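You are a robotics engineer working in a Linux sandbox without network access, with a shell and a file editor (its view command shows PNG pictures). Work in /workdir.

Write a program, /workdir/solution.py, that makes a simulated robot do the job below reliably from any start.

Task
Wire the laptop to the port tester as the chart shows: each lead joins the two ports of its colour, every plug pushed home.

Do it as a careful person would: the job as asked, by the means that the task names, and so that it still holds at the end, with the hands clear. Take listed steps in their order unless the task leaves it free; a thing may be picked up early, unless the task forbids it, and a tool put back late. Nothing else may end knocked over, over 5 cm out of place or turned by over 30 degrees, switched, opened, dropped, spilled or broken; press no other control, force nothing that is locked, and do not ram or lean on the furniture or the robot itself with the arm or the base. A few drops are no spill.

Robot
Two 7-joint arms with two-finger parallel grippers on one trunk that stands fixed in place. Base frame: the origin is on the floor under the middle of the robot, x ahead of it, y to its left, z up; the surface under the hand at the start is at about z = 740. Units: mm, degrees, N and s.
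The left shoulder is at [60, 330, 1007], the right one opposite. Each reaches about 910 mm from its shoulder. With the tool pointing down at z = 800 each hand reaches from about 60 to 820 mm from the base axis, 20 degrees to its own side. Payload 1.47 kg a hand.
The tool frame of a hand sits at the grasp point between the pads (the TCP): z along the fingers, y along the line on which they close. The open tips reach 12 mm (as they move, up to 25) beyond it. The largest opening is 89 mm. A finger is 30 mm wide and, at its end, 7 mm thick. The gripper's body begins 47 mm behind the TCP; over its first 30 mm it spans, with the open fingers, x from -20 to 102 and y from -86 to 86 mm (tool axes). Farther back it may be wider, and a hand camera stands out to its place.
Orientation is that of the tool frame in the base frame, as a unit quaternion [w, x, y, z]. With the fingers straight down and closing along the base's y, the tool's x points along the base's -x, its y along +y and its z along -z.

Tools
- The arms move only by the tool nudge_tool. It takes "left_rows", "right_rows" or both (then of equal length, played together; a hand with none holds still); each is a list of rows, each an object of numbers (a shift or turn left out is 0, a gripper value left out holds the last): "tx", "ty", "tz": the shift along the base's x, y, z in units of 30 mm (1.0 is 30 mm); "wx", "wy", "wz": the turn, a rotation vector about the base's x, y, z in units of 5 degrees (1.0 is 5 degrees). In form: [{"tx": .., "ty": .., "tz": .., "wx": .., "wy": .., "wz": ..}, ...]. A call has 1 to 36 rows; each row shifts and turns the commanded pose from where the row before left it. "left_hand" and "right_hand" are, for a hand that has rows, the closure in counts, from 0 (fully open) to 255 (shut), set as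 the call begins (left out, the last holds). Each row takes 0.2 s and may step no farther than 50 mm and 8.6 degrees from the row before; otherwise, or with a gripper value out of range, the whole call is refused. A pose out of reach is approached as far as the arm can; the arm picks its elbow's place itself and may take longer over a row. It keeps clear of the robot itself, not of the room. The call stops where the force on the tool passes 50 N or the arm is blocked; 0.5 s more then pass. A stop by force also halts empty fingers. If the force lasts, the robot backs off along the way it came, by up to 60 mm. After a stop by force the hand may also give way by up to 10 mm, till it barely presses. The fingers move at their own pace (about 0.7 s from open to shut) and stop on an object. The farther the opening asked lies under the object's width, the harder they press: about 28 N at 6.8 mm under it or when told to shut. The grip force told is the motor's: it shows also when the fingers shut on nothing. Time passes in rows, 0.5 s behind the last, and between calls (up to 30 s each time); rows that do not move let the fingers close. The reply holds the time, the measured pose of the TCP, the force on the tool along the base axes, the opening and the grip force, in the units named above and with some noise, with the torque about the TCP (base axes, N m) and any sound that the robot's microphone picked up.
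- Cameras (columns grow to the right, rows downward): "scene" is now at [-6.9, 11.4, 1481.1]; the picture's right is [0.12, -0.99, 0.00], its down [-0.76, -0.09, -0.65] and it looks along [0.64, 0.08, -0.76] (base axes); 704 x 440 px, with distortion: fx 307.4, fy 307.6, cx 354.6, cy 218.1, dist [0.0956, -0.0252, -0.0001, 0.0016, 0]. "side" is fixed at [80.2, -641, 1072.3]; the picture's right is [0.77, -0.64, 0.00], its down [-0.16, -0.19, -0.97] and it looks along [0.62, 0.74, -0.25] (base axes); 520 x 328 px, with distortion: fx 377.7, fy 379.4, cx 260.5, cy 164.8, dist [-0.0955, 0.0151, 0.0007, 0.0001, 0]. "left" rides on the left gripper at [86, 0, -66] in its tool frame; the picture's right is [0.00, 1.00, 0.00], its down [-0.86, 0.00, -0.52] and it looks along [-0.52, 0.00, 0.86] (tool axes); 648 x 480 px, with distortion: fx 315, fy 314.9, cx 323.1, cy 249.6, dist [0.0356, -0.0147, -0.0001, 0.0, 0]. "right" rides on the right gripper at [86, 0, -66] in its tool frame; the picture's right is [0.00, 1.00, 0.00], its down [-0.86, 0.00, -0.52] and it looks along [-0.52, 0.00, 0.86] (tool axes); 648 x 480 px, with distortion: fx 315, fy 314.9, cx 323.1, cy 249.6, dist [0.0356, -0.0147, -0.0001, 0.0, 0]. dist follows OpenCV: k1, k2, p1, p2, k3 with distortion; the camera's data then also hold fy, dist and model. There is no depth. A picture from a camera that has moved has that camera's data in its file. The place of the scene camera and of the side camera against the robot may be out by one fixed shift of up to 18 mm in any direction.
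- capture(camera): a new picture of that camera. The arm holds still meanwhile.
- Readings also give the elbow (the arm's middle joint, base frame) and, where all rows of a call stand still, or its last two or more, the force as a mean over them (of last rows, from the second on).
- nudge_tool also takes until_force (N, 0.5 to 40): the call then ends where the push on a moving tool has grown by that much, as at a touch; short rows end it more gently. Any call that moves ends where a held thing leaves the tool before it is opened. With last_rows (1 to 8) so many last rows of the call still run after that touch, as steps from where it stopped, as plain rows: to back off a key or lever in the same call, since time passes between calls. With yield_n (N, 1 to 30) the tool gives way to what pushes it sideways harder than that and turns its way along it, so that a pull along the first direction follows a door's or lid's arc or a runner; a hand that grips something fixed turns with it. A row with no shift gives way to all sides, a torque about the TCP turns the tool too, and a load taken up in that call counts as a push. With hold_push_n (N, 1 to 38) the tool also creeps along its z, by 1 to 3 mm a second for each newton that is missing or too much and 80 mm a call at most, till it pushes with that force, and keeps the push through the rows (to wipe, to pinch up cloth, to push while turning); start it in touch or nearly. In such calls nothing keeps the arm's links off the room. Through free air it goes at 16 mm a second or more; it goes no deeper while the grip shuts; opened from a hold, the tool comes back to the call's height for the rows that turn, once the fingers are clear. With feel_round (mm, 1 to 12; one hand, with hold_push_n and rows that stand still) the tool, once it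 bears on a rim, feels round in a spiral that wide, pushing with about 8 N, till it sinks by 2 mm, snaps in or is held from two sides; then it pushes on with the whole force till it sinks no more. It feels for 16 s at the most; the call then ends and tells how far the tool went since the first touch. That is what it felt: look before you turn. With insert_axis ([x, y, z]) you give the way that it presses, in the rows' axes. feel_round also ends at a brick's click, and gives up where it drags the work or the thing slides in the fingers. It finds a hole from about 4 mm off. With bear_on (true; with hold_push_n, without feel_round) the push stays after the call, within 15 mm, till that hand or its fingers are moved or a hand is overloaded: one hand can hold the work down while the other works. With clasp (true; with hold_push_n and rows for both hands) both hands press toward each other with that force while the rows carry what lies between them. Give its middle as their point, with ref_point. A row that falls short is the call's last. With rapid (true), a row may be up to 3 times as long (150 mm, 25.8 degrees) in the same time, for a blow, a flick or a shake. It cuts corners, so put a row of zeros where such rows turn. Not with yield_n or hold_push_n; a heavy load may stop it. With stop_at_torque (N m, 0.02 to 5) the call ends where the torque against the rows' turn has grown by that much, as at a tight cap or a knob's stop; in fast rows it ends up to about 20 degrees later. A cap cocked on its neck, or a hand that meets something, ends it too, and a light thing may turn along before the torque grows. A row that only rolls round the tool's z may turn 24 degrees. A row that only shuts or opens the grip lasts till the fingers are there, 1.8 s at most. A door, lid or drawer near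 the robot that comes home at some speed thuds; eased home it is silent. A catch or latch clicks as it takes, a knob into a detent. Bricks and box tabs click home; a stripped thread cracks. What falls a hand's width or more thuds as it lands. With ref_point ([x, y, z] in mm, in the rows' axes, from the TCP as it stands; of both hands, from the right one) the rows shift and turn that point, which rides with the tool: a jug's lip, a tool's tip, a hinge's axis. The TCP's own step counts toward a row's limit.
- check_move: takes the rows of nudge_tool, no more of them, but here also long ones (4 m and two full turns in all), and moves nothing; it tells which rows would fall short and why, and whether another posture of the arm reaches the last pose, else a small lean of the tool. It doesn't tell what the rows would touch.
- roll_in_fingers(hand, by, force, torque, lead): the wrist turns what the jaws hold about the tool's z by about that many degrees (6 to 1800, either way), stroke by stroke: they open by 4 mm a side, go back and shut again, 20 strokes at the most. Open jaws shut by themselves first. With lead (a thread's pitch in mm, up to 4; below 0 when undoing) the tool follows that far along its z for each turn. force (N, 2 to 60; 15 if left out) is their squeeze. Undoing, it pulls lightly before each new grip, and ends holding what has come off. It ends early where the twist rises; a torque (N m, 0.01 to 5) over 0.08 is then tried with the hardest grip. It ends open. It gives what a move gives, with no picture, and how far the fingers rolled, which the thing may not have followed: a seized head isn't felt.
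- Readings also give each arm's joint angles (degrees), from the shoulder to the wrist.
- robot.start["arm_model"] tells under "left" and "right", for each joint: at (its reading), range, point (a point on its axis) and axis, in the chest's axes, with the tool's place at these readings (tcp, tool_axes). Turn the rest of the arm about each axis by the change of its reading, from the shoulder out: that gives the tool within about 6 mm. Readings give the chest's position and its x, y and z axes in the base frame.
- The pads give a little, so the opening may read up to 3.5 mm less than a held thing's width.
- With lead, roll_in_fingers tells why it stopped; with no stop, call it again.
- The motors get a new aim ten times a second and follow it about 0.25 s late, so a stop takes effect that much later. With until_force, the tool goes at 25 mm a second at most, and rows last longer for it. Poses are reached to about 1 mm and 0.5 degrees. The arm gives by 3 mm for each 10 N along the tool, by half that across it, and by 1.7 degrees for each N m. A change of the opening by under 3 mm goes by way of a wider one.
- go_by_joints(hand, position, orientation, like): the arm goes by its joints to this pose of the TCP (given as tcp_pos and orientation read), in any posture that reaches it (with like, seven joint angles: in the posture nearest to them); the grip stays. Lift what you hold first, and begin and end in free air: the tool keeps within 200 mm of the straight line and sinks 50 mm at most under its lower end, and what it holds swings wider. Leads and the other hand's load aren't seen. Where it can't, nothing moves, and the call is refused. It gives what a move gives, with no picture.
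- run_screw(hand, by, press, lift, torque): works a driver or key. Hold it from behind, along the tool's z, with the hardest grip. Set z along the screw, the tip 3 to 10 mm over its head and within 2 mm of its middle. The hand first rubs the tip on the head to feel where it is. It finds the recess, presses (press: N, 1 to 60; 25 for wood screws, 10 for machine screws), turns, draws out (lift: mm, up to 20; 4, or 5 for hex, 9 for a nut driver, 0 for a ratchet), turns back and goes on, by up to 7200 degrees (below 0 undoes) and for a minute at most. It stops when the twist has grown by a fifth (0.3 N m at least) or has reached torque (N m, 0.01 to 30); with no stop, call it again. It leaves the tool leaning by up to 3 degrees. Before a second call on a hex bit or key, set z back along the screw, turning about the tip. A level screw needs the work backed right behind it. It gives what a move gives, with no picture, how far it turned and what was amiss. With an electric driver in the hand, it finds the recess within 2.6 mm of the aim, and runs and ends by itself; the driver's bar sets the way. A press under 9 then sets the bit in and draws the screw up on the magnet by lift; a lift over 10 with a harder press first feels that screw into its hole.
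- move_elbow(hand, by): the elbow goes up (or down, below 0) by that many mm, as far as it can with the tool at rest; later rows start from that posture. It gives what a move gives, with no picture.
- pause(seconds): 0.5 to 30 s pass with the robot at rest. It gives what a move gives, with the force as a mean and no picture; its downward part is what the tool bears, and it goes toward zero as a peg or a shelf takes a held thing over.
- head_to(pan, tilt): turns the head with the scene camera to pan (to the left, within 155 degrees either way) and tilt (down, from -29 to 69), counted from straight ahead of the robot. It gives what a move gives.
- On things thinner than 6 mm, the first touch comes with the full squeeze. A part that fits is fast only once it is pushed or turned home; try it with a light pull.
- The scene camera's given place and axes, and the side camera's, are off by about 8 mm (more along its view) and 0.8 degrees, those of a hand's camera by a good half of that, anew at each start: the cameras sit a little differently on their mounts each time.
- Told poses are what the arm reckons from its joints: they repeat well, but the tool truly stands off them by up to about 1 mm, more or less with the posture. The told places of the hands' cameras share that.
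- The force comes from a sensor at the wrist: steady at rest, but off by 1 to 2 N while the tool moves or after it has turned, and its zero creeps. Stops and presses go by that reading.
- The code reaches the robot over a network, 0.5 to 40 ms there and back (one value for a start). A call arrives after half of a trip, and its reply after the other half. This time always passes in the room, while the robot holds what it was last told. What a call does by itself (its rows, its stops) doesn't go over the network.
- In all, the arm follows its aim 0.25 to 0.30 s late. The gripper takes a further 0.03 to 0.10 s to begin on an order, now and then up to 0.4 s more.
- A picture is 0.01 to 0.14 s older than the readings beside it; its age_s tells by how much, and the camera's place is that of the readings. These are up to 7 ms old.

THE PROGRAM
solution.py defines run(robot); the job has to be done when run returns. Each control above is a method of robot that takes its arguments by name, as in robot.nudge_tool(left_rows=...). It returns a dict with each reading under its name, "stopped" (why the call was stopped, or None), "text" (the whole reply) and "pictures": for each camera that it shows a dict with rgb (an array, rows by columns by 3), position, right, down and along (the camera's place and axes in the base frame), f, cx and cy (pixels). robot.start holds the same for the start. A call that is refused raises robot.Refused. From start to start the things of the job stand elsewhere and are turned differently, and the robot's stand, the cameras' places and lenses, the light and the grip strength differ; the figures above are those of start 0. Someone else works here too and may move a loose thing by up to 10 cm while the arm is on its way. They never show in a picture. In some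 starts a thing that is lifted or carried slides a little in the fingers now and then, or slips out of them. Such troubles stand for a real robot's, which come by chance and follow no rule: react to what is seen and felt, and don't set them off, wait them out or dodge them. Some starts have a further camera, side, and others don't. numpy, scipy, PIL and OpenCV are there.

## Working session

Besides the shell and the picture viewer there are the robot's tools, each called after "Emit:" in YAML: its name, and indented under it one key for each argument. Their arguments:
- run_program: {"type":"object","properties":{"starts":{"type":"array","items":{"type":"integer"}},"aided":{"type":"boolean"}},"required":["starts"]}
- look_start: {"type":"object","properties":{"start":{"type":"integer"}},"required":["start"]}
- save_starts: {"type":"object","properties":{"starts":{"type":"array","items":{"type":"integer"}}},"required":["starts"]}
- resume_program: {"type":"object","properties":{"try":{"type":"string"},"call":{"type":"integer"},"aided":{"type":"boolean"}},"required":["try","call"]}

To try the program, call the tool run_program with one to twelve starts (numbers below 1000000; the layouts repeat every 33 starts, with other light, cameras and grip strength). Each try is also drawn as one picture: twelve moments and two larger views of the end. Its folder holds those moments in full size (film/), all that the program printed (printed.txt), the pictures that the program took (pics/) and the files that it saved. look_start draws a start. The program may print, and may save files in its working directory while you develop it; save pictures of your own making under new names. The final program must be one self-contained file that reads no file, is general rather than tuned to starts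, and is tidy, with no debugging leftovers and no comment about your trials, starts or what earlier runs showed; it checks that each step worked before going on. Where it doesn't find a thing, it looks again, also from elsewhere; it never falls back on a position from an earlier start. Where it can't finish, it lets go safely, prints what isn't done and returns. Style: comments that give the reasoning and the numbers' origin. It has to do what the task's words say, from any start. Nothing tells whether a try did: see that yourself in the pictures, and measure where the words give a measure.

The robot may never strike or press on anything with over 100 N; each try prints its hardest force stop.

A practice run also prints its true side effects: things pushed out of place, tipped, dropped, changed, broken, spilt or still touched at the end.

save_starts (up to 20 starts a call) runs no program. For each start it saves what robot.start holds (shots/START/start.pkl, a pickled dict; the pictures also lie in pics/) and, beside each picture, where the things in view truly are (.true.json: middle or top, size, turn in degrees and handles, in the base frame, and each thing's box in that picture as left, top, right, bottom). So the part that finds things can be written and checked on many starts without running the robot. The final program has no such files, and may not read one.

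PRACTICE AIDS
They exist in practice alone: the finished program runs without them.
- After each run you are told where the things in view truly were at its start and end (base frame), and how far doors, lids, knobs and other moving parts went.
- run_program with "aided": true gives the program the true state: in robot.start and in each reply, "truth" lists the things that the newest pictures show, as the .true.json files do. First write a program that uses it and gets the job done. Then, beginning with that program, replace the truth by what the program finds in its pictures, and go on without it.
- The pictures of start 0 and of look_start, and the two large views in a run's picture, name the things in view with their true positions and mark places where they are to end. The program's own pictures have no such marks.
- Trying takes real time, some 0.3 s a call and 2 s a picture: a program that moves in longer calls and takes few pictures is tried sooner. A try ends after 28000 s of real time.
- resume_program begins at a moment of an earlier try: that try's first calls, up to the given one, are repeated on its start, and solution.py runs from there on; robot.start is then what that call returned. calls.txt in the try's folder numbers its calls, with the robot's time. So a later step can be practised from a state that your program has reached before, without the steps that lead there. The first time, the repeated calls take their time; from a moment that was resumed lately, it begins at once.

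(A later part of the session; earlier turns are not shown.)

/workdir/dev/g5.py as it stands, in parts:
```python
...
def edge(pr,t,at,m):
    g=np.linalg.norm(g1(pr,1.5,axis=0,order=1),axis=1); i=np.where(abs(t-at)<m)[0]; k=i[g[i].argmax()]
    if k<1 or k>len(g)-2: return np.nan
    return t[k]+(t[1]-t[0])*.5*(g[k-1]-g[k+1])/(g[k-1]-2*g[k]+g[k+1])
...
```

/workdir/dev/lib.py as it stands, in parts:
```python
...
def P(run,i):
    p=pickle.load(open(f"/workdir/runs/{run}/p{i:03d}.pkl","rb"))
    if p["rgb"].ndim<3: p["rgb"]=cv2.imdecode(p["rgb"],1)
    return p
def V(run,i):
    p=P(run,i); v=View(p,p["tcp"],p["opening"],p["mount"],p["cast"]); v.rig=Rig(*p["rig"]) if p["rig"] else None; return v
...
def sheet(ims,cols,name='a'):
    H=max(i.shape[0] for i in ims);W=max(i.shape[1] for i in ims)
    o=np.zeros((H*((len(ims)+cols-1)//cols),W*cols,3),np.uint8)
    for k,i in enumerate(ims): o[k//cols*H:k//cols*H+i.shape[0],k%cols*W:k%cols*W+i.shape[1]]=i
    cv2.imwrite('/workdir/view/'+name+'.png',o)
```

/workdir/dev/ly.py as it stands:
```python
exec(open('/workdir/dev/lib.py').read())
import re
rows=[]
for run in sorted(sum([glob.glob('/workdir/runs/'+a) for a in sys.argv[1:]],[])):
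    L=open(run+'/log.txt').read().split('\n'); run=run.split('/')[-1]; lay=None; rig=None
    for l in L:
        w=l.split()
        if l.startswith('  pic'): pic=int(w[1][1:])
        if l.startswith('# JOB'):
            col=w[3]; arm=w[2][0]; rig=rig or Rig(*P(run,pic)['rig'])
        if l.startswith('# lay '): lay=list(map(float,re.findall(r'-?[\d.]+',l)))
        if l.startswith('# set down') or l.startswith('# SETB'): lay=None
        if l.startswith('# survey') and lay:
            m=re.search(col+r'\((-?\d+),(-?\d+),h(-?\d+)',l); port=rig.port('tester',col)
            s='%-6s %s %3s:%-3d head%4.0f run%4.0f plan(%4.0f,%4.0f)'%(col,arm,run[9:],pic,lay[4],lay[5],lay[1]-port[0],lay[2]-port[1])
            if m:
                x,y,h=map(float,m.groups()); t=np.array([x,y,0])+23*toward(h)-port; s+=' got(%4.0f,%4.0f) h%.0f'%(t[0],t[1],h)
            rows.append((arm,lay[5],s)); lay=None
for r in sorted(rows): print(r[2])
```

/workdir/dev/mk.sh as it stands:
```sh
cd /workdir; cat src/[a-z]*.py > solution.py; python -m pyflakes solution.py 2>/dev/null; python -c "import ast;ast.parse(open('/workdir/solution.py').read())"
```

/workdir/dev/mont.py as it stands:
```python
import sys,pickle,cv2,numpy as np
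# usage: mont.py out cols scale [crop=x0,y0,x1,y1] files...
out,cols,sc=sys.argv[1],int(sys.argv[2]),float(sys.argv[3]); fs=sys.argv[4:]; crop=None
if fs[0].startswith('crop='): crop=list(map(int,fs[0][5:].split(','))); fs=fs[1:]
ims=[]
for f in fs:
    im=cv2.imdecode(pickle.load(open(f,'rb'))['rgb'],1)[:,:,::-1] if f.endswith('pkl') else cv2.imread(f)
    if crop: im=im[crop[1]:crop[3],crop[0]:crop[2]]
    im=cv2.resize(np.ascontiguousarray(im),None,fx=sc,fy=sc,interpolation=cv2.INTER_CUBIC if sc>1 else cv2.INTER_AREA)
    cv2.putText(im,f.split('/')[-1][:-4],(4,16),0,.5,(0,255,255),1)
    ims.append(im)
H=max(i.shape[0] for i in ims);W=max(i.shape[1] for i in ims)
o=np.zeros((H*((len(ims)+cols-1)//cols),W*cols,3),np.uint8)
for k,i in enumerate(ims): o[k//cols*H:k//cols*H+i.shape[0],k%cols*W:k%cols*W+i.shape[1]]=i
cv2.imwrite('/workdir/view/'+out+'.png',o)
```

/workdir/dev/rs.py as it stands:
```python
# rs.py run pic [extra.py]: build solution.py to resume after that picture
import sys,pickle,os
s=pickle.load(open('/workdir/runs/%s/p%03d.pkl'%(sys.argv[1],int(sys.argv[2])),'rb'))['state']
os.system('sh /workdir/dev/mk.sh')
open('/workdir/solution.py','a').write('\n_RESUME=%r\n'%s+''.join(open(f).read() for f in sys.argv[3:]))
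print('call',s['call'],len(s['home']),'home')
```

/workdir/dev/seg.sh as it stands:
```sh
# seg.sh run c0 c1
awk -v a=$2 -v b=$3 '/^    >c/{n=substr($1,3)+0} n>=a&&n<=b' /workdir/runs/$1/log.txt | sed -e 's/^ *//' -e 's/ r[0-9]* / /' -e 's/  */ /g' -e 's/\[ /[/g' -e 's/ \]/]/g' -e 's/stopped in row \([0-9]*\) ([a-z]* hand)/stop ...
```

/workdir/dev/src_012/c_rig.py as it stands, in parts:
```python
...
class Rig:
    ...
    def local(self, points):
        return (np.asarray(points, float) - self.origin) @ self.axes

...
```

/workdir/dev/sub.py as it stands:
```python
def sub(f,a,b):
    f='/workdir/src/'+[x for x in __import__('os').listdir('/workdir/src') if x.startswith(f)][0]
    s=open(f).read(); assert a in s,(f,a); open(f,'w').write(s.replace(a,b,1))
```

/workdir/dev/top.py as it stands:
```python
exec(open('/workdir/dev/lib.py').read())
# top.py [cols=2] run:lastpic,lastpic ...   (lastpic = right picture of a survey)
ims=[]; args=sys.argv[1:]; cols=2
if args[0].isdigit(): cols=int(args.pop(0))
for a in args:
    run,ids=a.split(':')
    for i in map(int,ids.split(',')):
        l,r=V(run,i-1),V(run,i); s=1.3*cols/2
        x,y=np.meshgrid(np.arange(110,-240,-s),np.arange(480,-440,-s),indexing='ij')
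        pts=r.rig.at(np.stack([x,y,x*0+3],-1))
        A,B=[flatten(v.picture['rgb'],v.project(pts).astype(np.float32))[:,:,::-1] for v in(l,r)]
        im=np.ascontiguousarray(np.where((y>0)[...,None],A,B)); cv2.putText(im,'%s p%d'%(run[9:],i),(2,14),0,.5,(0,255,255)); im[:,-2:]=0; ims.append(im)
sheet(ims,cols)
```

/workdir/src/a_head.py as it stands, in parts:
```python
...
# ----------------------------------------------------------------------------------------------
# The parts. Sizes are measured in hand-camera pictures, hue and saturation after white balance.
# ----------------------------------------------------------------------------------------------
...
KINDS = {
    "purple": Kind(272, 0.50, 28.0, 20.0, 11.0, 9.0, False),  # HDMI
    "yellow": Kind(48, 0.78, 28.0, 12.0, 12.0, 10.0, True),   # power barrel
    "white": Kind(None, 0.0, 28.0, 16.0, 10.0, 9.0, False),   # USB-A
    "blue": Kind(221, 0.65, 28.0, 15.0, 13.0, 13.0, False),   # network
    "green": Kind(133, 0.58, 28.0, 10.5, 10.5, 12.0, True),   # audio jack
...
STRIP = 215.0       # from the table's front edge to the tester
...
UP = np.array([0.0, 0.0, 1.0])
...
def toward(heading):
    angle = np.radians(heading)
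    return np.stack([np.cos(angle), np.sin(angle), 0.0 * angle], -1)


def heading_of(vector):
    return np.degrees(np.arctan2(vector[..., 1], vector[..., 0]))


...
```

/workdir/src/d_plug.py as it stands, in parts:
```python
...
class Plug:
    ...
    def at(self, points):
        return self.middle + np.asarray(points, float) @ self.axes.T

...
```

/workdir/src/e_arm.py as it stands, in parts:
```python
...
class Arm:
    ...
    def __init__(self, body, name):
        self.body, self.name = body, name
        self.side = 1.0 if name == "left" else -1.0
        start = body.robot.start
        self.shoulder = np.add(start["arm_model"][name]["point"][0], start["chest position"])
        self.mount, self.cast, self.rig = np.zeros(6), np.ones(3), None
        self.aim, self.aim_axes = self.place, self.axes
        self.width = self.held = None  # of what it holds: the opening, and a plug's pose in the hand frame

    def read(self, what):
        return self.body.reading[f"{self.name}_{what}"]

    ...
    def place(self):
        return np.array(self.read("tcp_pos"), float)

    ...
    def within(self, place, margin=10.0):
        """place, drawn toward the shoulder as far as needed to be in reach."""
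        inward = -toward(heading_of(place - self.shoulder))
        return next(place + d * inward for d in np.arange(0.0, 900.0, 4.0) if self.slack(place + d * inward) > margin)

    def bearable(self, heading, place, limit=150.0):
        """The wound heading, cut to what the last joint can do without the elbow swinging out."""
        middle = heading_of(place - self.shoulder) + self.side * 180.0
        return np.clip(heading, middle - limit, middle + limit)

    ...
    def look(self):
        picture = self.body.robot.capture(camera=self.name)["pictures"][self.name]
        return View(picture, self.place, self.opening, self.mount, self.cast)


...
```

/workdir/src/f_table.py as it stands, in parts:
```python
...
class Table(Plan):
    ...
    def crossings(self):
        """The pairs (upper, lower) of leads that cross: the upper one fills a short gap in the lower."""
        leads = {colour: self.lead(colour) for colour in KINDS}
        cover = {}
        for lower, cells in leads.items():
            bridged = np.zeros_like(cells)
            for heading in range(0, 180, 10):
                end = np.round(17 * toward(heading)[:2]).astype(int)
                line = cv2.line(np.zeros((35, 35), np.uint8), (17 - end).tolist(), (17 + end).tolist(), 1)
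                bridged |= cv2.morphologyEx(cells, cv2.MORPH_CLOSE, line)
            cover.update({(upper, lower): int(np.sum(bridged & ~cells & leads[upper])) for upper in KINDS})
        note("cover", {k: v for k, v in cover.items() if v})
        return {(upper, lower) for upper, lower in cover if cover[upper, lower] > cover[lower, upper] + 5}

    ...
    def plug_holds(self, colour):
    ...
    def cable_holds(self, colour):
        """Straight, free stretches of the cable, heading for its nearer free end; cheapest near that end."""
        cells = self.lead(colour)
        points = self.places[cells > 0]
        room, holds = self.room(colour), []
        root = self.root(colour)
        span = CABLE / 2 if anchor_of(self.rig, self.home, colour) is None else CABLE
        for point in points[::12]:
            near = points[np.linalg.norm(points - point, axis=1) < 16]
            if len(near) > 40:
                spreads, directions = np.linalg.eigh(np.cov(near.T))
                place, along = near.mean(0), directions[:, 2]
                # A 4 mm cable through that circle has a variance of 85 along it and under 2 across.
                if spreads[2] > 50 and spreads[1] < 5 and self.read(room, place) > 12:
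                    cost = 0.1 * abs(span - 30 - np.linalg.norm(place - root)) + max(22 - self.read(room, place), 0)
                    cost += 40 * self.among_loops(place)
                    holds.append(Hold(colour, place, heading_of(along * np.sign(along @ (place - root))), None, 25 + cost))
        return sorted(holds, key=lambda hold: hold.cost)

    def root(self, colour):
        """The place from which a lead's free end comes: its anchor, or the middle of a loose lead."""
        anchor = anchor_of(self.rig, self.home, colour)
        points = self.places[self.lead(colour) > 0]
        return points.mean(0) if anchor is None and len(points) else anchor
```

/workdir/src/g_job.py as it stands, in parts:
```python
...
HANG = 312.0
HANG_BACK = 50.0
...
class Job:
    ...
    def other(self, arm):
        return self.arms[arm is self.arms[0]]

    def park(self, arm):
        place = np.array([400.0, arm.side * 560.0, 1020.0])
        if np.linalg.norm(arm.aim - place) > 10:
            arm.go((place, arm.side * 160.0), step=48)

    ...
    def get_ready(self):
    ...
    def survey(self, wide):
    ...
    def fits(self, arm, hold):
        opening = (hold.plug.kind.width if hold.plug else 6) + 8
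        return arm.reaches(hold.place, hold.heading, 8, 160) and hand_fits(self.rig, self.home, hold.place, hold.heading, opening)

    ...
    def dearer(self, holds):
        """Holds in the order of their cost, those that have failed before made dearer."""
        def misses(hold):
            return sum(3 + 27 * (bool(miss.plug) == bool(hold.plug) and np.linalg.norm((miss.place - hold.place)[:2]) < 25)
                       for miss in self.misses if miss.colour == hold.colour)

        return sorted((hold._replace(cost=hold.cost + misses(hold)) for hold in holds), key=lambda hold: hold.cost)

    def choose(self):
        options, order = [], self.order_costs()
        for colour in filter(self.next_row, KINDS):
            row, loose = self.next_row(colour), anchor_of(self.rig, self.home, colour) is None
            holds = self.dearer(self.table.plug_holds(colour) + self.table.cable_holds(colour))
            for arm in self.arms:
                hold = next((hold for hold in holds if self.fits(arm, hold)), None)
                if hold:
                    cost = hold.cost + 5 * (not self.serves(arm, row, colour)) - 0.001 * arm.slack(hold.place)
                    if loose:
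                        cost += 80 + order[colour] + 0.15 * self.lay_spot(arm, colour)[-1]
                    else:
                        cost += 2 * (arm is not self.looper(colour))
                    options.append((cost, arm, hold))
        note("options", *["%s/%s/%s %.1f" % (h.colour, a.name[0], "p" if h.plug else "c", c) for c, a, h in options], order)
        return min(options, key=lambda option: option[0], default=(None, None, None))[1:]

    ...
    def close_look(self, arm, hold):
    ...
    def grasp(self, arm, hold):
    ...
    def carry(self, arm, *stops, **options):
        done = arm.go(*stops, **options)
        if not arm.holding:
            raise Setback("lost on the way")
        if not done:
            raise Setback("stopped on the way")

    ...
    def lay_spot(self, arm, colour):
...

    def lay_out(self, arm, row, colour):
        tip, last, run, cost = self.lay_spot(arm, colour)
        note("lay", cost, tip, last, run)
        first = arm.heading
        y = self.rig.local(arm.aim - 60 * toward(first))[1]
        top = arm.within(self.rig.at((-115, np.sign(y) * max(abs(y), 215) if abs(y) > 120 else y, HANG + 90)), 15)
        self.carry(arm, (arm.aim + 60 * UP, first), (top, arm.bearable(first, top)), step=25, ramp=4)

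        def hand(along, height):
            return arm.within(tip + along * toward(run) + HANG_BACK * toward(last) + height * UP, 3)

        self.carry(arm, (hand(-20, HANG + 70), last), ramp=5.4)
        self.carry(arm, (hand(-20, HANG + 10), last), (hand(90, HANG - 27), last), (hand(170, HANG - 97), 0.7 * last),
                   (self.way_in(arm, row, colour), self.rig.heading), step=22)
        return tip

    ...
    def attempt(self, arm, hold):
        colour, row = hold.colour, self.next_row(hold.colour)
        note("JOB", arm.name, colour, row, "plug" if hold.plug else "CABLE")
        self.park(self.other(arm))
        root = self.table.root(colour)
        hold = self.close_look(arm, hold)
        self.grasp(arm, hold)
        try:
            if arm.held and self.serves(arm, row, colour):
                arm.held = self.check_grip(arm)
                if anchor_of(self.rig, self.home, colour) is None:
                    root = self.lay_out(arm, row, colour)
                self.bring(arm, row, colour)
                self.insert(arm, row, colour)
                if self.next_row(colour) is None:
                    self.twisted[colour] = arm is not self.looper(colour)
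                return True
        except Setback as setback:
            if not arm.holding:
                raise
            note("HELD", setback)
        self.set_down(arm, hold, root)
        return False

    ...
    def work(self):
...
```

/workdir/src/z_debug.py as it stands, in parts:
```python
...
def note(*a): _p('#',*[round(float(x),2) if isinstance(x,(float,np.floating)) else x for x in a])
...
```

```bash
cd /workdir; python dev/br.py '013_*'; python dev/ly.py '013_*' | grep -E 'yellow|green|blue'
```

```text
== 013_start12
 | ok l green L | ok l green T | ok l yellow L | ok l yellow T | ok l purple T | ok l purple L | ok l blue L | ok l blue T
p66 c224 l white T z0.0 r-0/-3 q1.00 t0.1 w15.9 h(1.0,-1) lay16 h(1.0,-1) in4 JAM 16 -22.48 JAM 12 -22.58 in8 JAM 16 -21.48 JAM 12 -21.58 NOSNAP h(0.6,-3) in3 JAM 16 -23.08 JAM 12 -22.98 in10 s-1.2 | ok l white L | ok r red T | ok l red L | ok r orange T | ok r orange L
== 013_start17
 | ok l blue L | ok r blue T | ok r red T | ok r red L | ok r orange T | ok r orange L
p54 c181 r yellow L z0.0 r-1/0 q0.99 t0.2 w11.6 SETDOWN
p58 c198 l yellow L z0.0 r-1/-0 q0.98 t-0.1 w12.0 h(0.2,1) lay47 h(3.2,7)MOVED in3 s-1.8 | ok r yellow T
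p72 c246 l green L z0.0 r-1/-0 q0.99 t-0.2 w10.8 SETDOWN | ok r green L | ok r green T | ok l white T
p94 c332 r white L CABLE t0.0 w3.2 SETDOWN | ok l white L | ok l purple T | ok l purple L
== 013_start2
 | ok r green L | ok r green T | ok l blue L | ok r blue T | ok r purple T
p48 c161 r purple L z0.0 r-0/1 q0.92 t-0.4 w20.5 h(0.0,-1) h(-0.4,17)MOVED in1 in12 s-2.5 | ok l white T | ok r white L | ok r red T | ok r red L | ok r orange T | ok r orange L
p90 c323 r yellow L z0.0 r-1/-0 q0.98 t-0.2 w11.5 SETDOWN | ok l yellow L | ok r yellow T
== 013_start3

p18 c43 r green L z0.0 r-0/-0 q1.00 t-0.4 w10.9 h(0.6,5) lay11 THUD@c57 h(0.4,-1) in8 s-1.0 | ok r green T | ok l blue L | ok r blue T | ok l white T | ok r white L | ok r red T
p60 c209 r red L z0.3 r-0/0 q0.95 t-0.56 w16.0 h(-0.2,0) h(-0.4,-1) in3 JAM 16 57.51 s0.9
p66 c233 r yellow L z0.0 r1/0 q0.97 t-0.3 w12.1 SETDOWN | ok l yellow L | ok r yellow T | ok r orange T | ok r orange L
blue   l   2:36  head  15 run -55 plan(-117, 334) got(-119, 308) h99
blue   l   3:36  head  14 run -51 plan(-132, 323) got(-171, 286) h124
blue   l  12:60  head  37 run -51 plan(-132, 323) got(-132, 314) h111
green  l  12:24  head  13 run -51 plan(-131, 155) got( -77,  43) h116
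yellow l   2:100 head  19 run -51 plan(-132, 280) got(-123, 282) h108
yellow l   3:76  head  18 run -51 plan(-132, 281) got(-124, 271) h102
yellow l  17:64  head  39 run  39 plan(-174,-113) got(  31,  39) h-3
blue   l  17:24  head  49 run  49 plan(-140,-106) got(-150,-100) h243
yellow l  12:36  head  49 run  49 plan(-139,-148) got(-214, -69) h213
green  r   2:24  head -53 run -53 plan(-125, 160) got(-139, 149) h114
green  r   3:24  head -53 run -53 plan(-125, 161) got(-100, 170) h104
green  r  17:82  head -28 run  51 plan(-132,-280) got(-148,-268) h245
```

```bash
cd /workdir && sh dev/seg.sh 013_start3 50 60 200; cat > /tmp/a.py <<'E'
exec(open('/workdir/dev/lib.py').read())
ims=[P('013_start3',i)['rgb'][:,:,::-1] for i in (15,17,19,21)]
sheet(ims,2)
E
python /tmp/a.py
```

```text
>c51 t96 r [481.9 54.4 779.1] h-155 e [0.2 0.8 0.1] [-0.2 0.2 0.] F [-0.1, -0.1, -0.1] w 18.7 [22 36 22 103 -18 45 30] 
>c52 t99 r [481.9 54.6 761.6] h-155 e [0.1 0.1 3.6] [-0.1 0.1 0.] F [0.3, -0.1, 0.8] w 18.7 [23 37 22 103 -19 44 30] stop11: touch
>c53 t100 r [482. 54.7 765.9] h-155 e [0. -0.1 0.4] [-0. 0. 0.] F [0.3, 0.1, 0.0] w 18.7 [23 37 22 103 -19 44 30] 
>c54 t101 r [482. 54.7 766.] h-155 e [-0.1 -0.2 0.3] [-0. 0. 0.] F [0.2, 0.1, 0.2] w 10.9 [23 37 22 103 -19 44 30] 
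# grasp green touched -0.4 w 10.9 28.1 0.7
pic p021 right
# inhand 0.6 4.94 0.63 [6.01 0. -21.07 0. -0.44 0.]
# lay 11.12 [485.3 6.79 740.1] -53.0 -53.0
>c56 t106 r [469.6 77.9 1142.1] h-155 e [-0.4 -0.3 0.2] [0.2 -0.2 -0.1] F [0.2, 0.4, -0.5] w 10.9 [30 29 26 51 -13 102 26] 
>c57 t110 r [503.4 -17.2 1122.1] h-53 e [-0.8 -0. 0.] [-0.1 -0.1 -0.1] F [-0.3, -0.2, -0.3] w 10.9 [6 18 39 72 -11 94 -85] heard: thud, thud
>c58 t114 r [634.9 -217.6 870.3] h-0 e [-0.6 -0.6 0.3] [0.1 0.3 -0.1] F [-0.4, -0.2, 0.1] w 10.9 [-20 33 39 95 -23 60 -154] 
>c59 t116 r [637.7 -217.6 827.3] h-0 e [-0.1 0.3 -0.4] [0. 0.2 0.] F [-0.5, -0.3, 0.1] w 10.9 [-19 37 36 97 -26 54 -152] 
pic p022 right
# inhand 0.4 -1.06 0.73 [6.01 0. -21.07 0. -0.44 0.]
```

View /workdir/view/a.png

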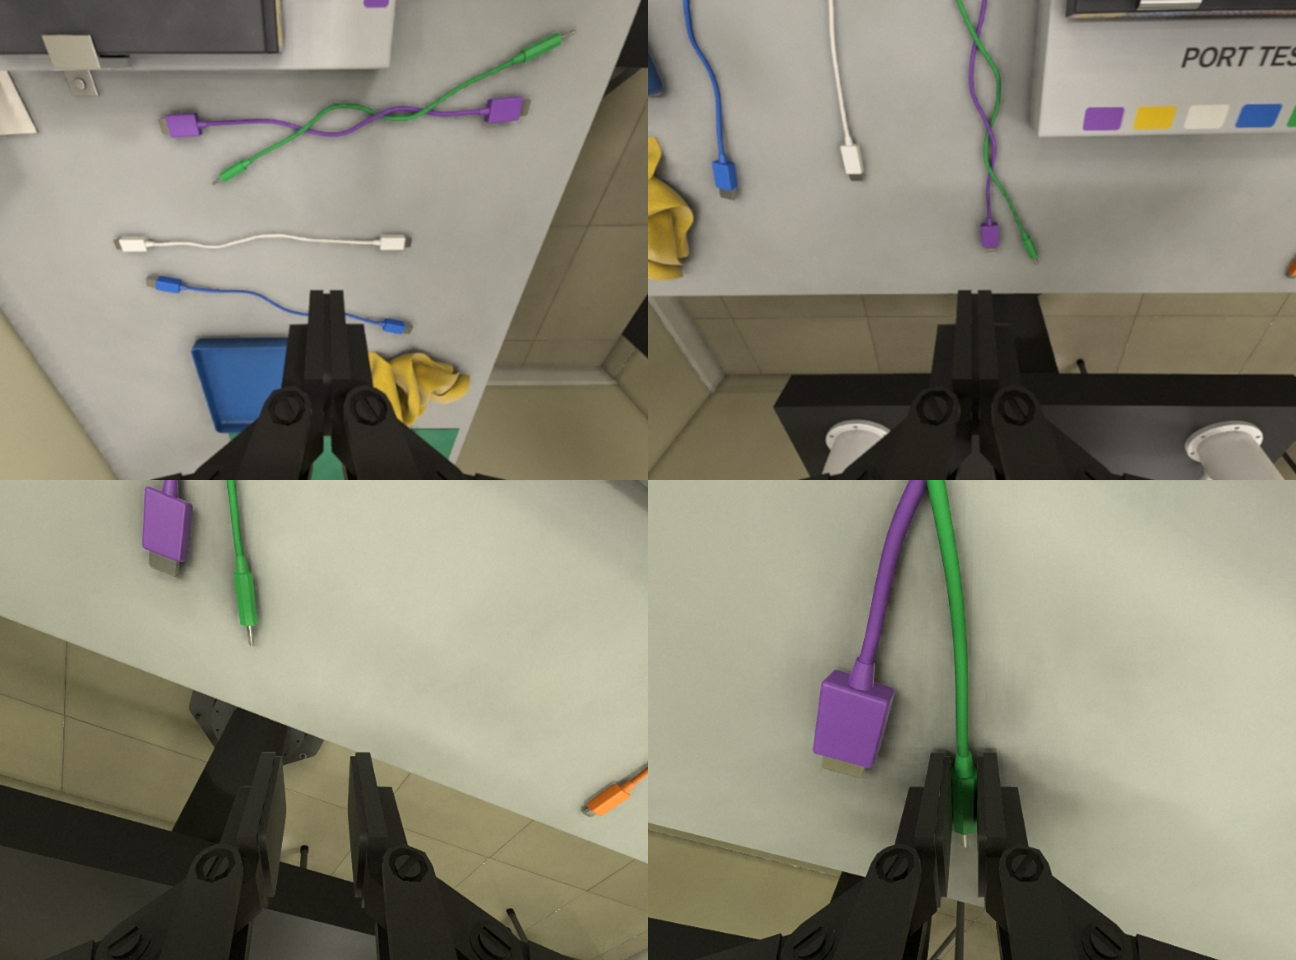

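```bash
cd /workdir && cat > /tmp/a.py <<'E'
exec(open('/workdir/dev/lib.py').read())
ims=[]
for s in range(33):
    st=pickle.load(open('/workdir/shots/%d/start.pkl'%s,'rb'))
    yc=[38,-112,-108,-110,-115,33,-10,38,89,-10,-10,-120,85,-121,-14,-10,-117,-16,-20,-8,-57,-110,-210,80,-18,-122,-118,-12,-10,-15,-112,-9,-110][s]
    p=st['pictures']['scene']
    x,y=np.meshgrid(np.arange(900,440,-2.5),yc+np.r_[np.arange(500,150,-2.5),np.arange(-140,-440,-2.5)],indexing='ij')
    pts=np.stack([x,y,x*0+743],-1).reshape(-1,3)
    R=np.array([p['right'],p['down'],p['along']]); c=(pts-p['position'])@R.T
    uv=cv2.projectPoints(c,np.zeros(3),np.zeros(3),np.array([[p['f'],0,p['cx']],[0,p.get('fy',p['f']),p['cy']],[0,0,1.]]),np.array(p['dist'],float))[0].reshape(x.shape+(2,)).astype(np.float32)
    im=np.ascontiguousarray(cv2.remap(p['rgb'],uv,None,cv2.INTER_CUBIC)[:,:,::-1]); cv2.putText(im,str(s),(2,14),0,.5,(0,255,255)); im[:,-2:]=0; ims.append(im)
sheet(ims,6)
E
python /tmp/a.py
```

```text
(no output)
```

View /workdir/view/a.png

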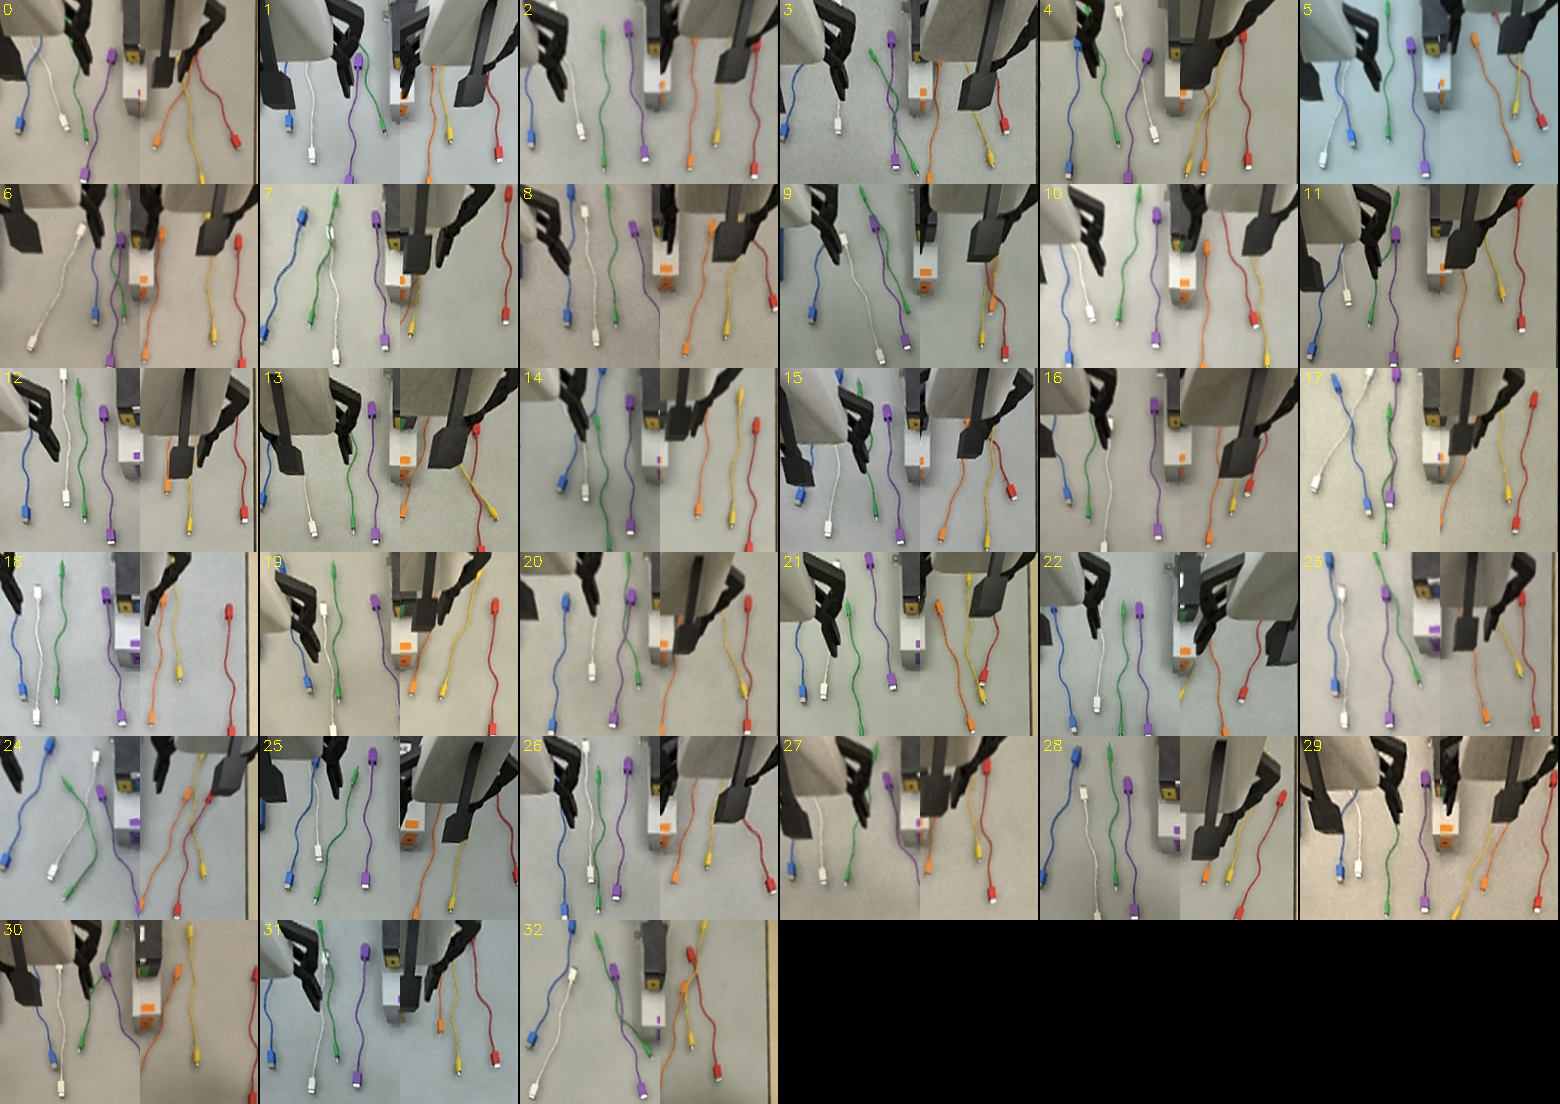

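```bash
cd /workdir && cat > /tmp/e.py <<'E'
exec(open('/workdir/dev/sub.py').read())
sub('g','''    def lay_out(self, arm, row, colour):
        tip, last, run, cost = self.lay_spot(arm, colour)
        note("lay", cost, tip, last, run)
        first = arm.heading
        y = self.rig.local(arm.aim - 60 * toward(first))[1]
        top = arm.within(self.rig.at((-115, np.sign(y) * max(abs(y), 215) if abs(y) > 120 else y, HANG + 90)), 15)
        self.carry(arm, (arm.aim + 60 * UP, first), (top, arm.bearable(first, top)), step=25, ramp=4)
''','''    def hang_spot(self, arm, hold):
        """Where the hand has a loose lead hanging free, and how far that drags its other end."""
        along = (self.table.root(hold.colour, hold.place - 150 * toward(hold.heading)) - hold.place) * (1, 1, 0)
        end = hold.place + 290 * along / max(np.linalg.norm(along), 100)
        top = np.r_[(end + HANG_BACK * toward(hold.heading))[:2], self.rig.origin[2] + HANG + 20]
        return arm.within(top), np.linalg.norm(arm.within(top) - top)

    def lay_out(self, arm, row, hold):
        colour = hold.colour
        tip, last, run, cost = self.lay_spot(arm, colour)
        top, drag = self.hang_spot(arm, hold)
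        note("lay", cost, tip, last, run, "drag", drag)
        stops = (arm.aim + 50 * UP, top, arm.within(top + 70 * UP))
        self.carry(arm, *[(place, arm.bearable(arm.heading, place, 160)) for place in stops], step=20, ramp=4)
''')
sub('g','self.lay_out(arm, row, colour)','self.lay_out(arm, row, hold)')
sub('g','''self.lay_spot(arm, colour)[-1]
''','''self.lay_spot(arm, colour)[-1]
                        cost += 0.1 * self.hang_spot(arm, hold)[1] * any((upper, colour) in self.crossings for upper in order)
''')
sub('g','''root = self.table.root(colour)''','''root = self.table.root(colour, hold.place - 150 * toward(hold.heading))''')
sub('f','''    def root(self, colour):''','''    def root(self, colour, guess=None):''')
sub('f','''        return points.mean(0) if anchor is None and len(points) else anchor''','''        return anchor if anchor is not None else points.mean(0) if len(points) > 600 else guess''')
sub('f','''        root = self.root(colour)
''','''        root = self.root(colour, points[:1])
''')
sub('f','''heading_of(along * np.sign(along @ (place - root)))''','''heading_of(along * np.sign(np.sum(along * (place - root))))''')
sub('f','''if cover[upper, lower] > cover[lower, upper] + 5}''','''if cover[upper, lower] > 0.35 * cover[lower, upper] + 5}''')
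E
python /tmp/e.py; cat > dev/x1.py <<'E'
def _work(self):
    self.survey(True)
    for name,colour in _PICK:
        arm=self.arms[name=='r']
        self.park(self.other(arm))
        hold=next(h for h in self.dearer(self.table.plug_holds(colour)) if self.fits(arm,h))
        hold=self.close_look(arm,hold); self.grasp(arm,hold)
        top, drag = self.hang_spot(arm, hold); note('top',top,drag)
        mid=(arm.aim+50*UP)*0.35+0.65*top
        for stops in ((arm.aim + 50 * UP, mid), (top,), (arm.within(top + 70 * UP),)):
            self.carry(arm, *[(place, arm.bearable(arm.heading, place, 160)) for place in stops], step=20, ramp=4)
            arm.look(); self.body.robot.capture(camera='scene')
    self.proud={}
Job.work=_work
def _run(robot):
    job=Job(robot); job.get_ready(); job.work()
E
echo "_PICK=[('l','green')]" > /tmp/p.py; python dev/rs.py 013_start3 14 dev/x1.py /tmp/p.py
```

```text
call 35 0 home
```

Emit:
resume_program:
  try: "013_start3"
  call: 35

```text
start 3: the program crashed; ended at 56 s after 0 calls; force stops 0; side effects: none; picture: runs/014_start3/film.png
truly, at the start (base frame, mm): yellow lead middle [645.0, -390.0, 743.0]; yellow plug middle [793.0, -354.0, 746.0], turned -76.0 degrees; yellow plug middle [498.0, -427.0, 746.0], turned -76.0 degrees; blue lead middle [713.0, 340.0, 743.0]; blue plug middle [861.0, 301.0, 746.0], turned -104.0 degrees; blue plug middle [563.0, 377.0, 746.0], turned -104.0 degrees; purple lead middle [644.0, 109.0, 744.0]; purple plug middle [795.0, 112.0, 745.0], turned -87.0 degrees; purple plug middle [493.0, 101.0, 745.0], turned -86.0 degrees; red lead middle [731.0, -427.0, 743.0]; red plug middle [879.0, -394.0, 745.0], turned -77.0 degrees; red plug middle [583.0, -461.0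, 745.0], turned -77.0 degrees; white lead middle [733.0, 241.0, 743.0]; white plug middle [884.0, 243.0, 745.0], turned -90.0 degrees; white plug middle [581.0, 243.0, 745.0], turned -90.0 degrees; orange lead middle [599.0, -288.0, 743.0]
truly, at the end (base frame, mm): yellow lead middle [645.0, -390.0, 743.0]; yellow plug middle [793.0, -354.0, 746.0], turned -76.0 degrees; yellow plug middle [498.0, -427.0, 746.0], turned -76.0 degrees; blue lead middle [713.0, 340.0, 743.0]; blue plug middle [861.0, 301.0, 746.0], turned -104.0 degrees; blue plug middle [563.0, 377.0, 746.0], turned -104.0 degrees; purple lead middle [644.0, 109.0, 744.0]; purple plug middle [795.0, 112.0, 745.0], turned -87.0 degrees; purple plug middle [493.0, 101.0, 745.0], turned -86.0 degrees; red lead middle [731.0, -427.0, 743.0]; red plug middle [879.0, -394.0, 745.0], turned -77.0 degrees; red plug middle [583.0, -461.0, 745.0], turned -77.0 degrees; white lead middle [733.0, 241.0, 743.0]; white plug middle [884.0, 243.0, 745.0], turned -90.0 degrees; white plug middle [581.0, 243.0, 745.0], turned -90.0 degrees; orange lead middle [599.0, -288.0, 743.0]
Traceback (most recent call last):
  File "solution.py", line 1504, in run
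    try: _run(_Count(robot))
         ~~~~^^^^^^^^^^^^^^^
  File "solution.py", line 1523, in _run
    job=Job(robot); job.get_ready(); job.work()
                    ~~~~~~~~~~~~~^^
  File "solution.py", line 1499, in _get_ready
    for a,(m,c,r) in zip(j.arms,_RESUME['arms']): a.mount,a.cast,a.rig=np.array(m),np.array(c),Rig(*r)
          ^^^^^^^
TypeError: cannot unpack non-iterable NoneType object
```

```bash
cd /workdir && python dev/rs.py 013_start3 18 dev/x1.py /tmp/p.py
```

```text
call 45 0 home
```

Emit:
resume_program:
  try: "013_start3"
  call: 45

```text
start 3: the program ran to its end; ended at 121 s after 24 calls; force stops 0; side effects: green test lead laptop is still touched; picture: runs/015_start3/film.png
truly, at the start (base frame, mm): yellow lead middle [645.0, -390.0, 743.0]; yellow plug middle [793.0, -354.0, 746.0], turned -76.0 degrees; yellow plug middle [498.0, -427.0, 746.0], turned -76.0 degrees; blue lead middle [713.0, 340.0, 743.0]; blue plug middle [861.0, 301.0, 746.0], turned -104.0 degrees; blue plug middle [563.0, 377.0, 746.0], turned -104.0 degrees; purple lead middle [644.0, 109.0, 744.0]; purple plug middle [795.0, 112.0, 745.0], turned -87.0 degrees; purple plug middle [493.0, 101.0, 745.0], turned -86.0 degrees; red lead middle [731.0, -427.0, 743.0]; red plug middle [879.0, -394.0, 745.0], turned -77.0 degrees; red plug middle [583.0, -461.0, 745.0], turned -77.0 degrees; white lead middle [733.0, 241.0, 743.0]; white plug middle [884.0, 243.0, 745.0], turned -90.0 degrees; white plug middle [581.0, 243.0, 745.0], turned -90.0 degrees; orange lead middle [599.0, -288.0, 743.0]
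truly, at the end (base frame, mm): yellow lead middle [645.0, -390.0, 743.0]; yellow plug middle [793.0, -354.0, 746.0], turned -76.0 degrees; yellow plug middle [498.0, -427.0, 746.0], turned -76.0 degrees; blue lead middle [713.0, 340.0, 743.0]; blue plug middle [861.0, 301.0, 746.0], turned -104.0 degrees; blue plug middle [563.0, 377.0, 746.0], turned -104.0 degrees; purple lead middle [505.0, 65.0, 751.0]; purple plug middle [646.0, 105.0, 750.0], turned 67.0 degrees; purple plug middle [398.0, -33.0, 750.0], turned -180.0 degrees; red lead middle [731.0, -427.0, 743.0]; red plug middle [879.0, -394.0, 745.0], turned -77.0 degrees; red plug middle [583.0, -461.0, 745.0], turned -77.0 degrees; white lead middle [733.0, 241.0, 743.0]; white plug middle [884.0, 243.0, 745.0], turned -90.0 degrees; white plug middle [581.0, 243.0, 745.0], turned -90.0 degrees; orange lead middle [599.0, -288.0, 743.0]
```

```bash
cd /workdir && grep '# top' runs/015_start3/log.txt; python dev/mont.py a 2 0.9 $(ls runs/015_start3/pics/*.png | tail -6)
```

```text
# top [ 521.38   77.61 1072.1 ] 0.0
```

View /workdir/view/a.png

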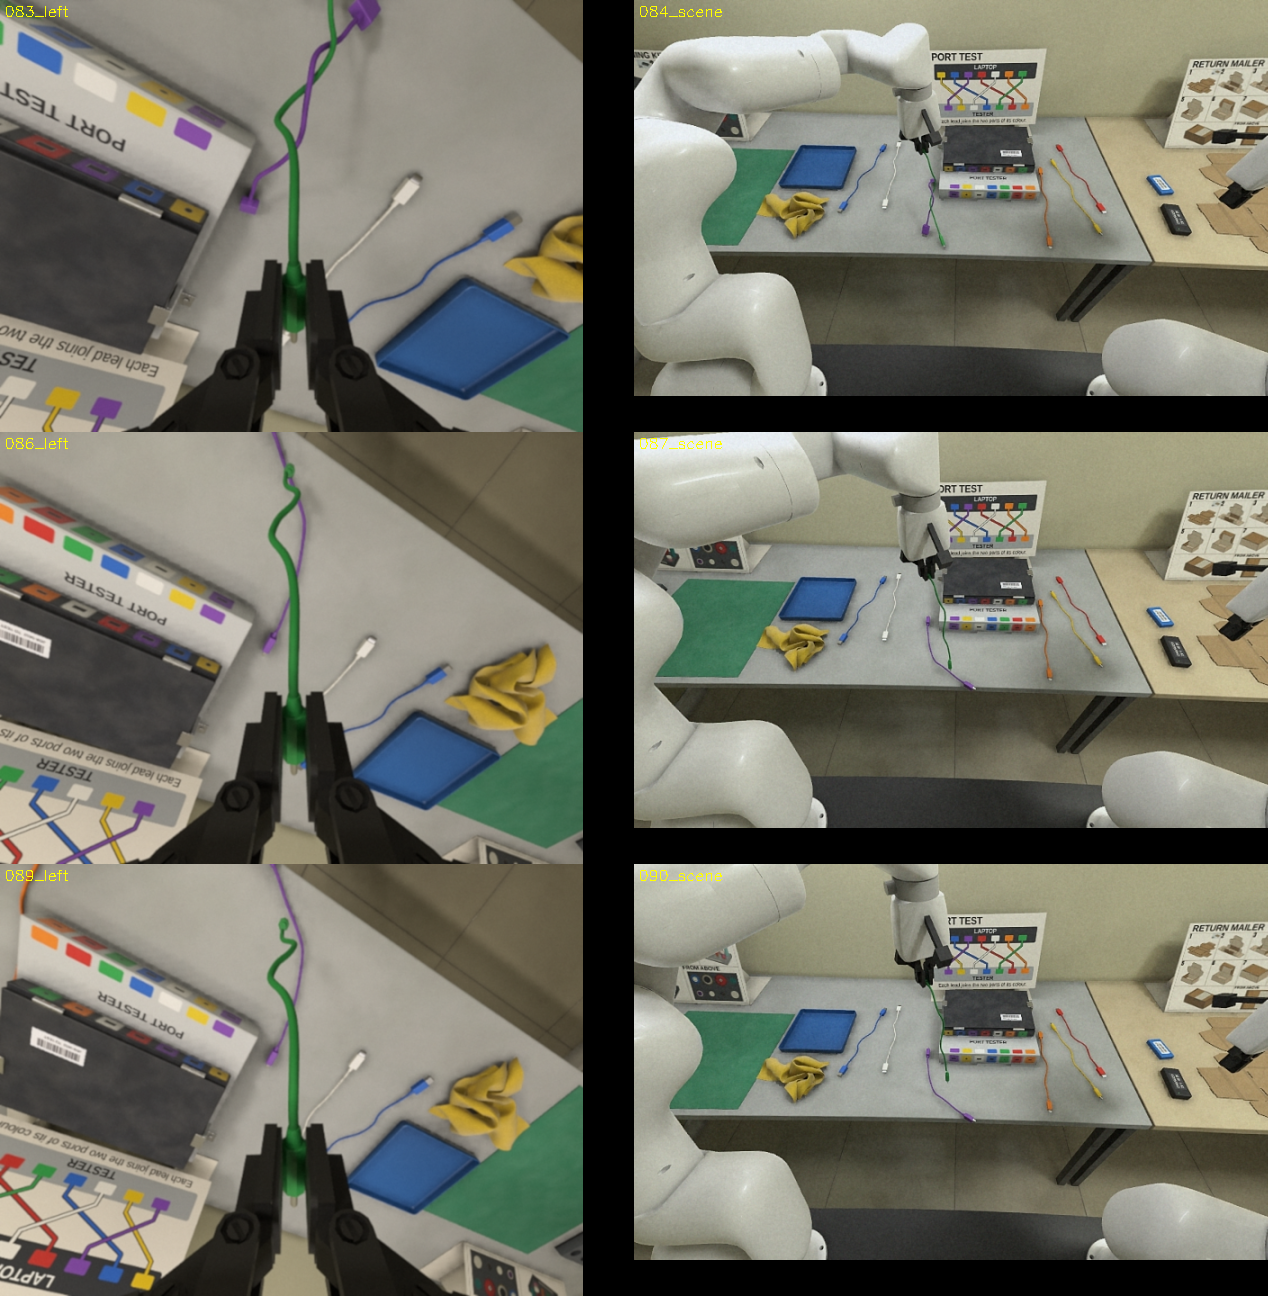

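```bash
cd /workdir && cat > /tmp/e.py <<'E'
exec(open('/workdir/dev/sub.py').read())
a=open('/workdir/src/g_job.py').read()
i,j=a.index('    def hang_spot('),a.index('    def lay_out(')
a=a[:i]+'''    def hang_spot(self, arm, hold):
        """Where the hand lifts a loose lead to, and by how much that falls short of the best place.

        A lead that lies across it or is twisted round it comes along and slides off below the hand,
        up to its own length away. So the place is beside the rig, 300 mm in from the table's edge.
        """
        y = self.rig.local(hold.place - 120 * toward(hold.heading))[1]
        top = self.rig.at((300 - STRIP, np.copysign(np.clip(abs(y), 235, 400), y), HANG + 20)) + HANG_BACK * toward(hold.heading)
        return arm.within(top), np.linalg.norm(arm.within(top) - top)

'''+a[j:]
open('/workdir/src/g_job.py','w').write(a)
sub('g','''for place in stops], step=20, ramp=4)
''','''for place in stops], step=20, ramp=4)
        note(*(("UNDER", arm.look() and self.body.robot.capture(camera="scene") and "") if any((u, colour) in self.crossings for u in KINDS) else ("free",)))
''')
E
python /tmp/e.py; sh dev/mk.sh; sh dev/seg.sh 013_start12 240 262 170 | grep -v pic; python - <<'E'
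exec(open('/workdir/dev/lib.py').read())
for r,i in (('013_start12',18),('013_start2',18),('012_start22',18),('012_start5',18)):
    v=V(r,i); print(r,v.rig.origin)
E
python dev/top.py 013_start12:18,24,36,66,72 013_start17:54,58,64,94 013_start2:48
```

```text
>c240 t481 l [558. 130.9 788.9] h0 e [-0.6 0.1 -0.2] [0.1 -0.1 0.] F [0.0, -0.7, -0.6] w 15.9 [49 30 -29 113 21 42 -172] 
# inhand 1.0 -1.01 0.92 [6.62 -0. -22.61 0. -0.49 0.]
>c242 t482 l [577. 131. 788.9] h0 e [0. 0.2 0.2] [0.1 0. 0.] F [0.0, -0.7, -0.9] w 15.9 [43 32 -24 108 18 43 -170] 
>c243 t484 l [596. 131.2 788.9] h0 e [-11.2 -0.3 -0.5] [0.1 0.4 0.] F [-0.1, 0.2, -0.2] w 15.9 [42 33 -24 106 18 45 -171] stop9: touch
# contact tester white short 5.17 tip 9.0 off [-5.17 -0.21 -0.45]
>c244 t487 l [604.8 131. 788.4] h0 e [-16.5 0.1 -0.1] [-0.1 -0. -0.3] F [0.2, -0.2, -1.1] w 15.9 [41 34 -23 105 18 45 -171] stop9: touch
# JAM 16 -22.48
>c245 t489 l [608.3 131.2 788.3] h-0 e [-20.1 -0.1 -0.1] [0.1 -0.2 -0.2] F [-1.2, -0.2, -1.2] w 15.9 [41 33 -23 105 17 45 -171] stop6: touch
# JAM 12 -22.58
>c246 t490 l [580. 131.1 788.9] h-0 e [0.6 0.6 0.2] [-0.1 -0. 0.5] F [-0.1, 0.1, -0.8] w 15.9 [42 32 -23 107 17 44 -170] 
>c247 t494 l [580.1 131.2 788.9] h-0 e [9.2 0.5 1.5] [0.8 3.9 -0.9] F [-1.4, 0.2, -0.6] w 15.9 [39 35 -21 100 16 51 -171] stop3: it sank and bears again, or is held from 
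# contact tester white short 0.67 tip 9.0 off [-0.67 0.59 1.55]
>c248 t495 l [609.3 131.8 790.4] h-1 e [-20. -0.2 0.1] [0.2 0.2 -0.1] F [-1.8, 0.3, -0.2] w 15.9 [39 35 -21 100 16 52 -171] stop6: touch
# JAM 16 -21.48
>c249 t497 l [609.3 131.7 790.5] h-1 e [-20.1 -0. 0.] [-0. -0.1 -0.1] F [-0.8, 0.1, -1.2] w 15.9 [39 35 -21 100 16 52 -171] stop5: touch
# JAM 12 -21.58
# NOSNAP
>c250 t498 l [588.7 131.7 790.5] h-1 e [0.4 0. -0.1] [0. 0. 0.] F [-1.4, 0.5, -0.6] w 15.9 [39 35 -21 100 16 51 -171] 
>c251 t499 l [558. 130.9 788.9] h0 e [0.1 -0.3 0.1] [-0.1 -0.1 0.2] F [0.1, -0.1, -0.6] w 15.9 [42 28 -22 113 15 41 -168] 
# inhand 0.6 -2.51 0.95 [6.62 -0. -22.61 0. -0.49 0.]
>c253 t500 l [577. 131. 788.9] h0 e [0. 0.2 -0.1] [-0.1 -0.1 0.2] F [0.2, -0.1, -0.2] w 15.9 [40 31 -21 108 16 43 -169] 
>c254 t502 l [596. 131.2 788.8] h0 e [-11.8 -0.1 -0.4] [-0.1 -0.1 0.1] F [2.0, -0.6, -1.1] w 15.9 [39 32 -20 107 16 43 -169] stop8: touch
# contact tester white short 5.77 tip 9.0 off [-5.77 -0.01 -0.45]
>c255 t505 l [604.2 131.2 788.4] h0 e [-16.5 -0.2 0.3] [0.3 0.2 -0.1] F [-0.2, -0.2, 0.1] w 15.9 [39 33 -20 106 15 44 -169] stop9: touch
# JAM 16 -23.08
>c256 t506 l [607.7 131.1 788.7] h0 e [-19.9 -0.1 0.1] [-0.5 0.2 0.2] F [0.0, 0.6, -0.5] w 15.9 [38 33 -20 105 15 44 -169] stop5: touch
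# JAM 12 -22.98
>c257 t507 l [580. 131.1 788.9] h1 e [0.2 0. -0.2] [0.1 -0.5 -0.1] F [0.3, 0.1, -0.2] w 15.9 [39 31 -20 108 15 43 -168] 
>c258 t511 l [580. 131.1 788.8] h1 e [11.2 0. 1.4] [0.4 3.4 -0.1] F [-2.0, 0.6, 0.8] w 15.9 [36 35 -18 100 15 50 -169] heard: snap | stop3: it sank and bears again, or is
# contact tester white short -1.23 tip 9.0 off [1.23 -0.01 1.35]
# pushed tester white short -1.23 True off [1.23 -0.01 1.35]
>c259 t512 l [590.7 131.1 790.2] h0 e [0.5 0. 0.] [0. -0. 0.] F [-1.2, 0.1, 0.2] w 15.9 [36 35 -18 100 15 50 -169] 
>c260 t513 l [590.8 131.1 790.2] h0 e [0.3 -0.2 0.] [-0. 0.1 0.] F [-1.2, -0.4, 0.2] w 22.8 [36 35 -18 100 15 50 -169] 
>c261 t514 l [590.9 131. 890.2] h0 e [0.2 0.6 -0.7] [-0.3 -0. 0.] F [0.4, 0.1, -0.3] w 22.8 [36 26 -19 96 11 62 -166] 
>c262 t520 l [579.4 319. 1000.2] h180 e [0.2 -0.9 -0.5] [0. 0. 0.] F [-0.2, 1.1, 0.0] w 0.0 [50 14 -54 101 12 71 -7] 
>c262 t520 r [581.3 -141. 1000.2] h-180 e [-1.5 -0.7 -0.7] [-0.2 -0.1 -0.2] F [-0.8, 0.2, -0.7] w 0.0 [9 15 13 93 -4 72 23] 
# survey white(499,344,h64 q0.98 c0.00) red(521,-318,h184 q0.96 c0.00) orange(588,-128,h178 q1.00 c0.00)
# options white/l/p 1.7 white/r/c 35.7 red/r/p 81.7 orange/l/p 91.8 orange/r/p 88.8 {'red': 0.0, 'orange': 6.0}
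# JOB left white laptop plug
013_start12 [609.68  88.95 740.  ]
013_start2 [ 610.39 -110.84  740.5 ]
012_start22 [ 609.62 -209.78  739.7 ]
012_start5 [610.92  39.73 740.6 ]
```

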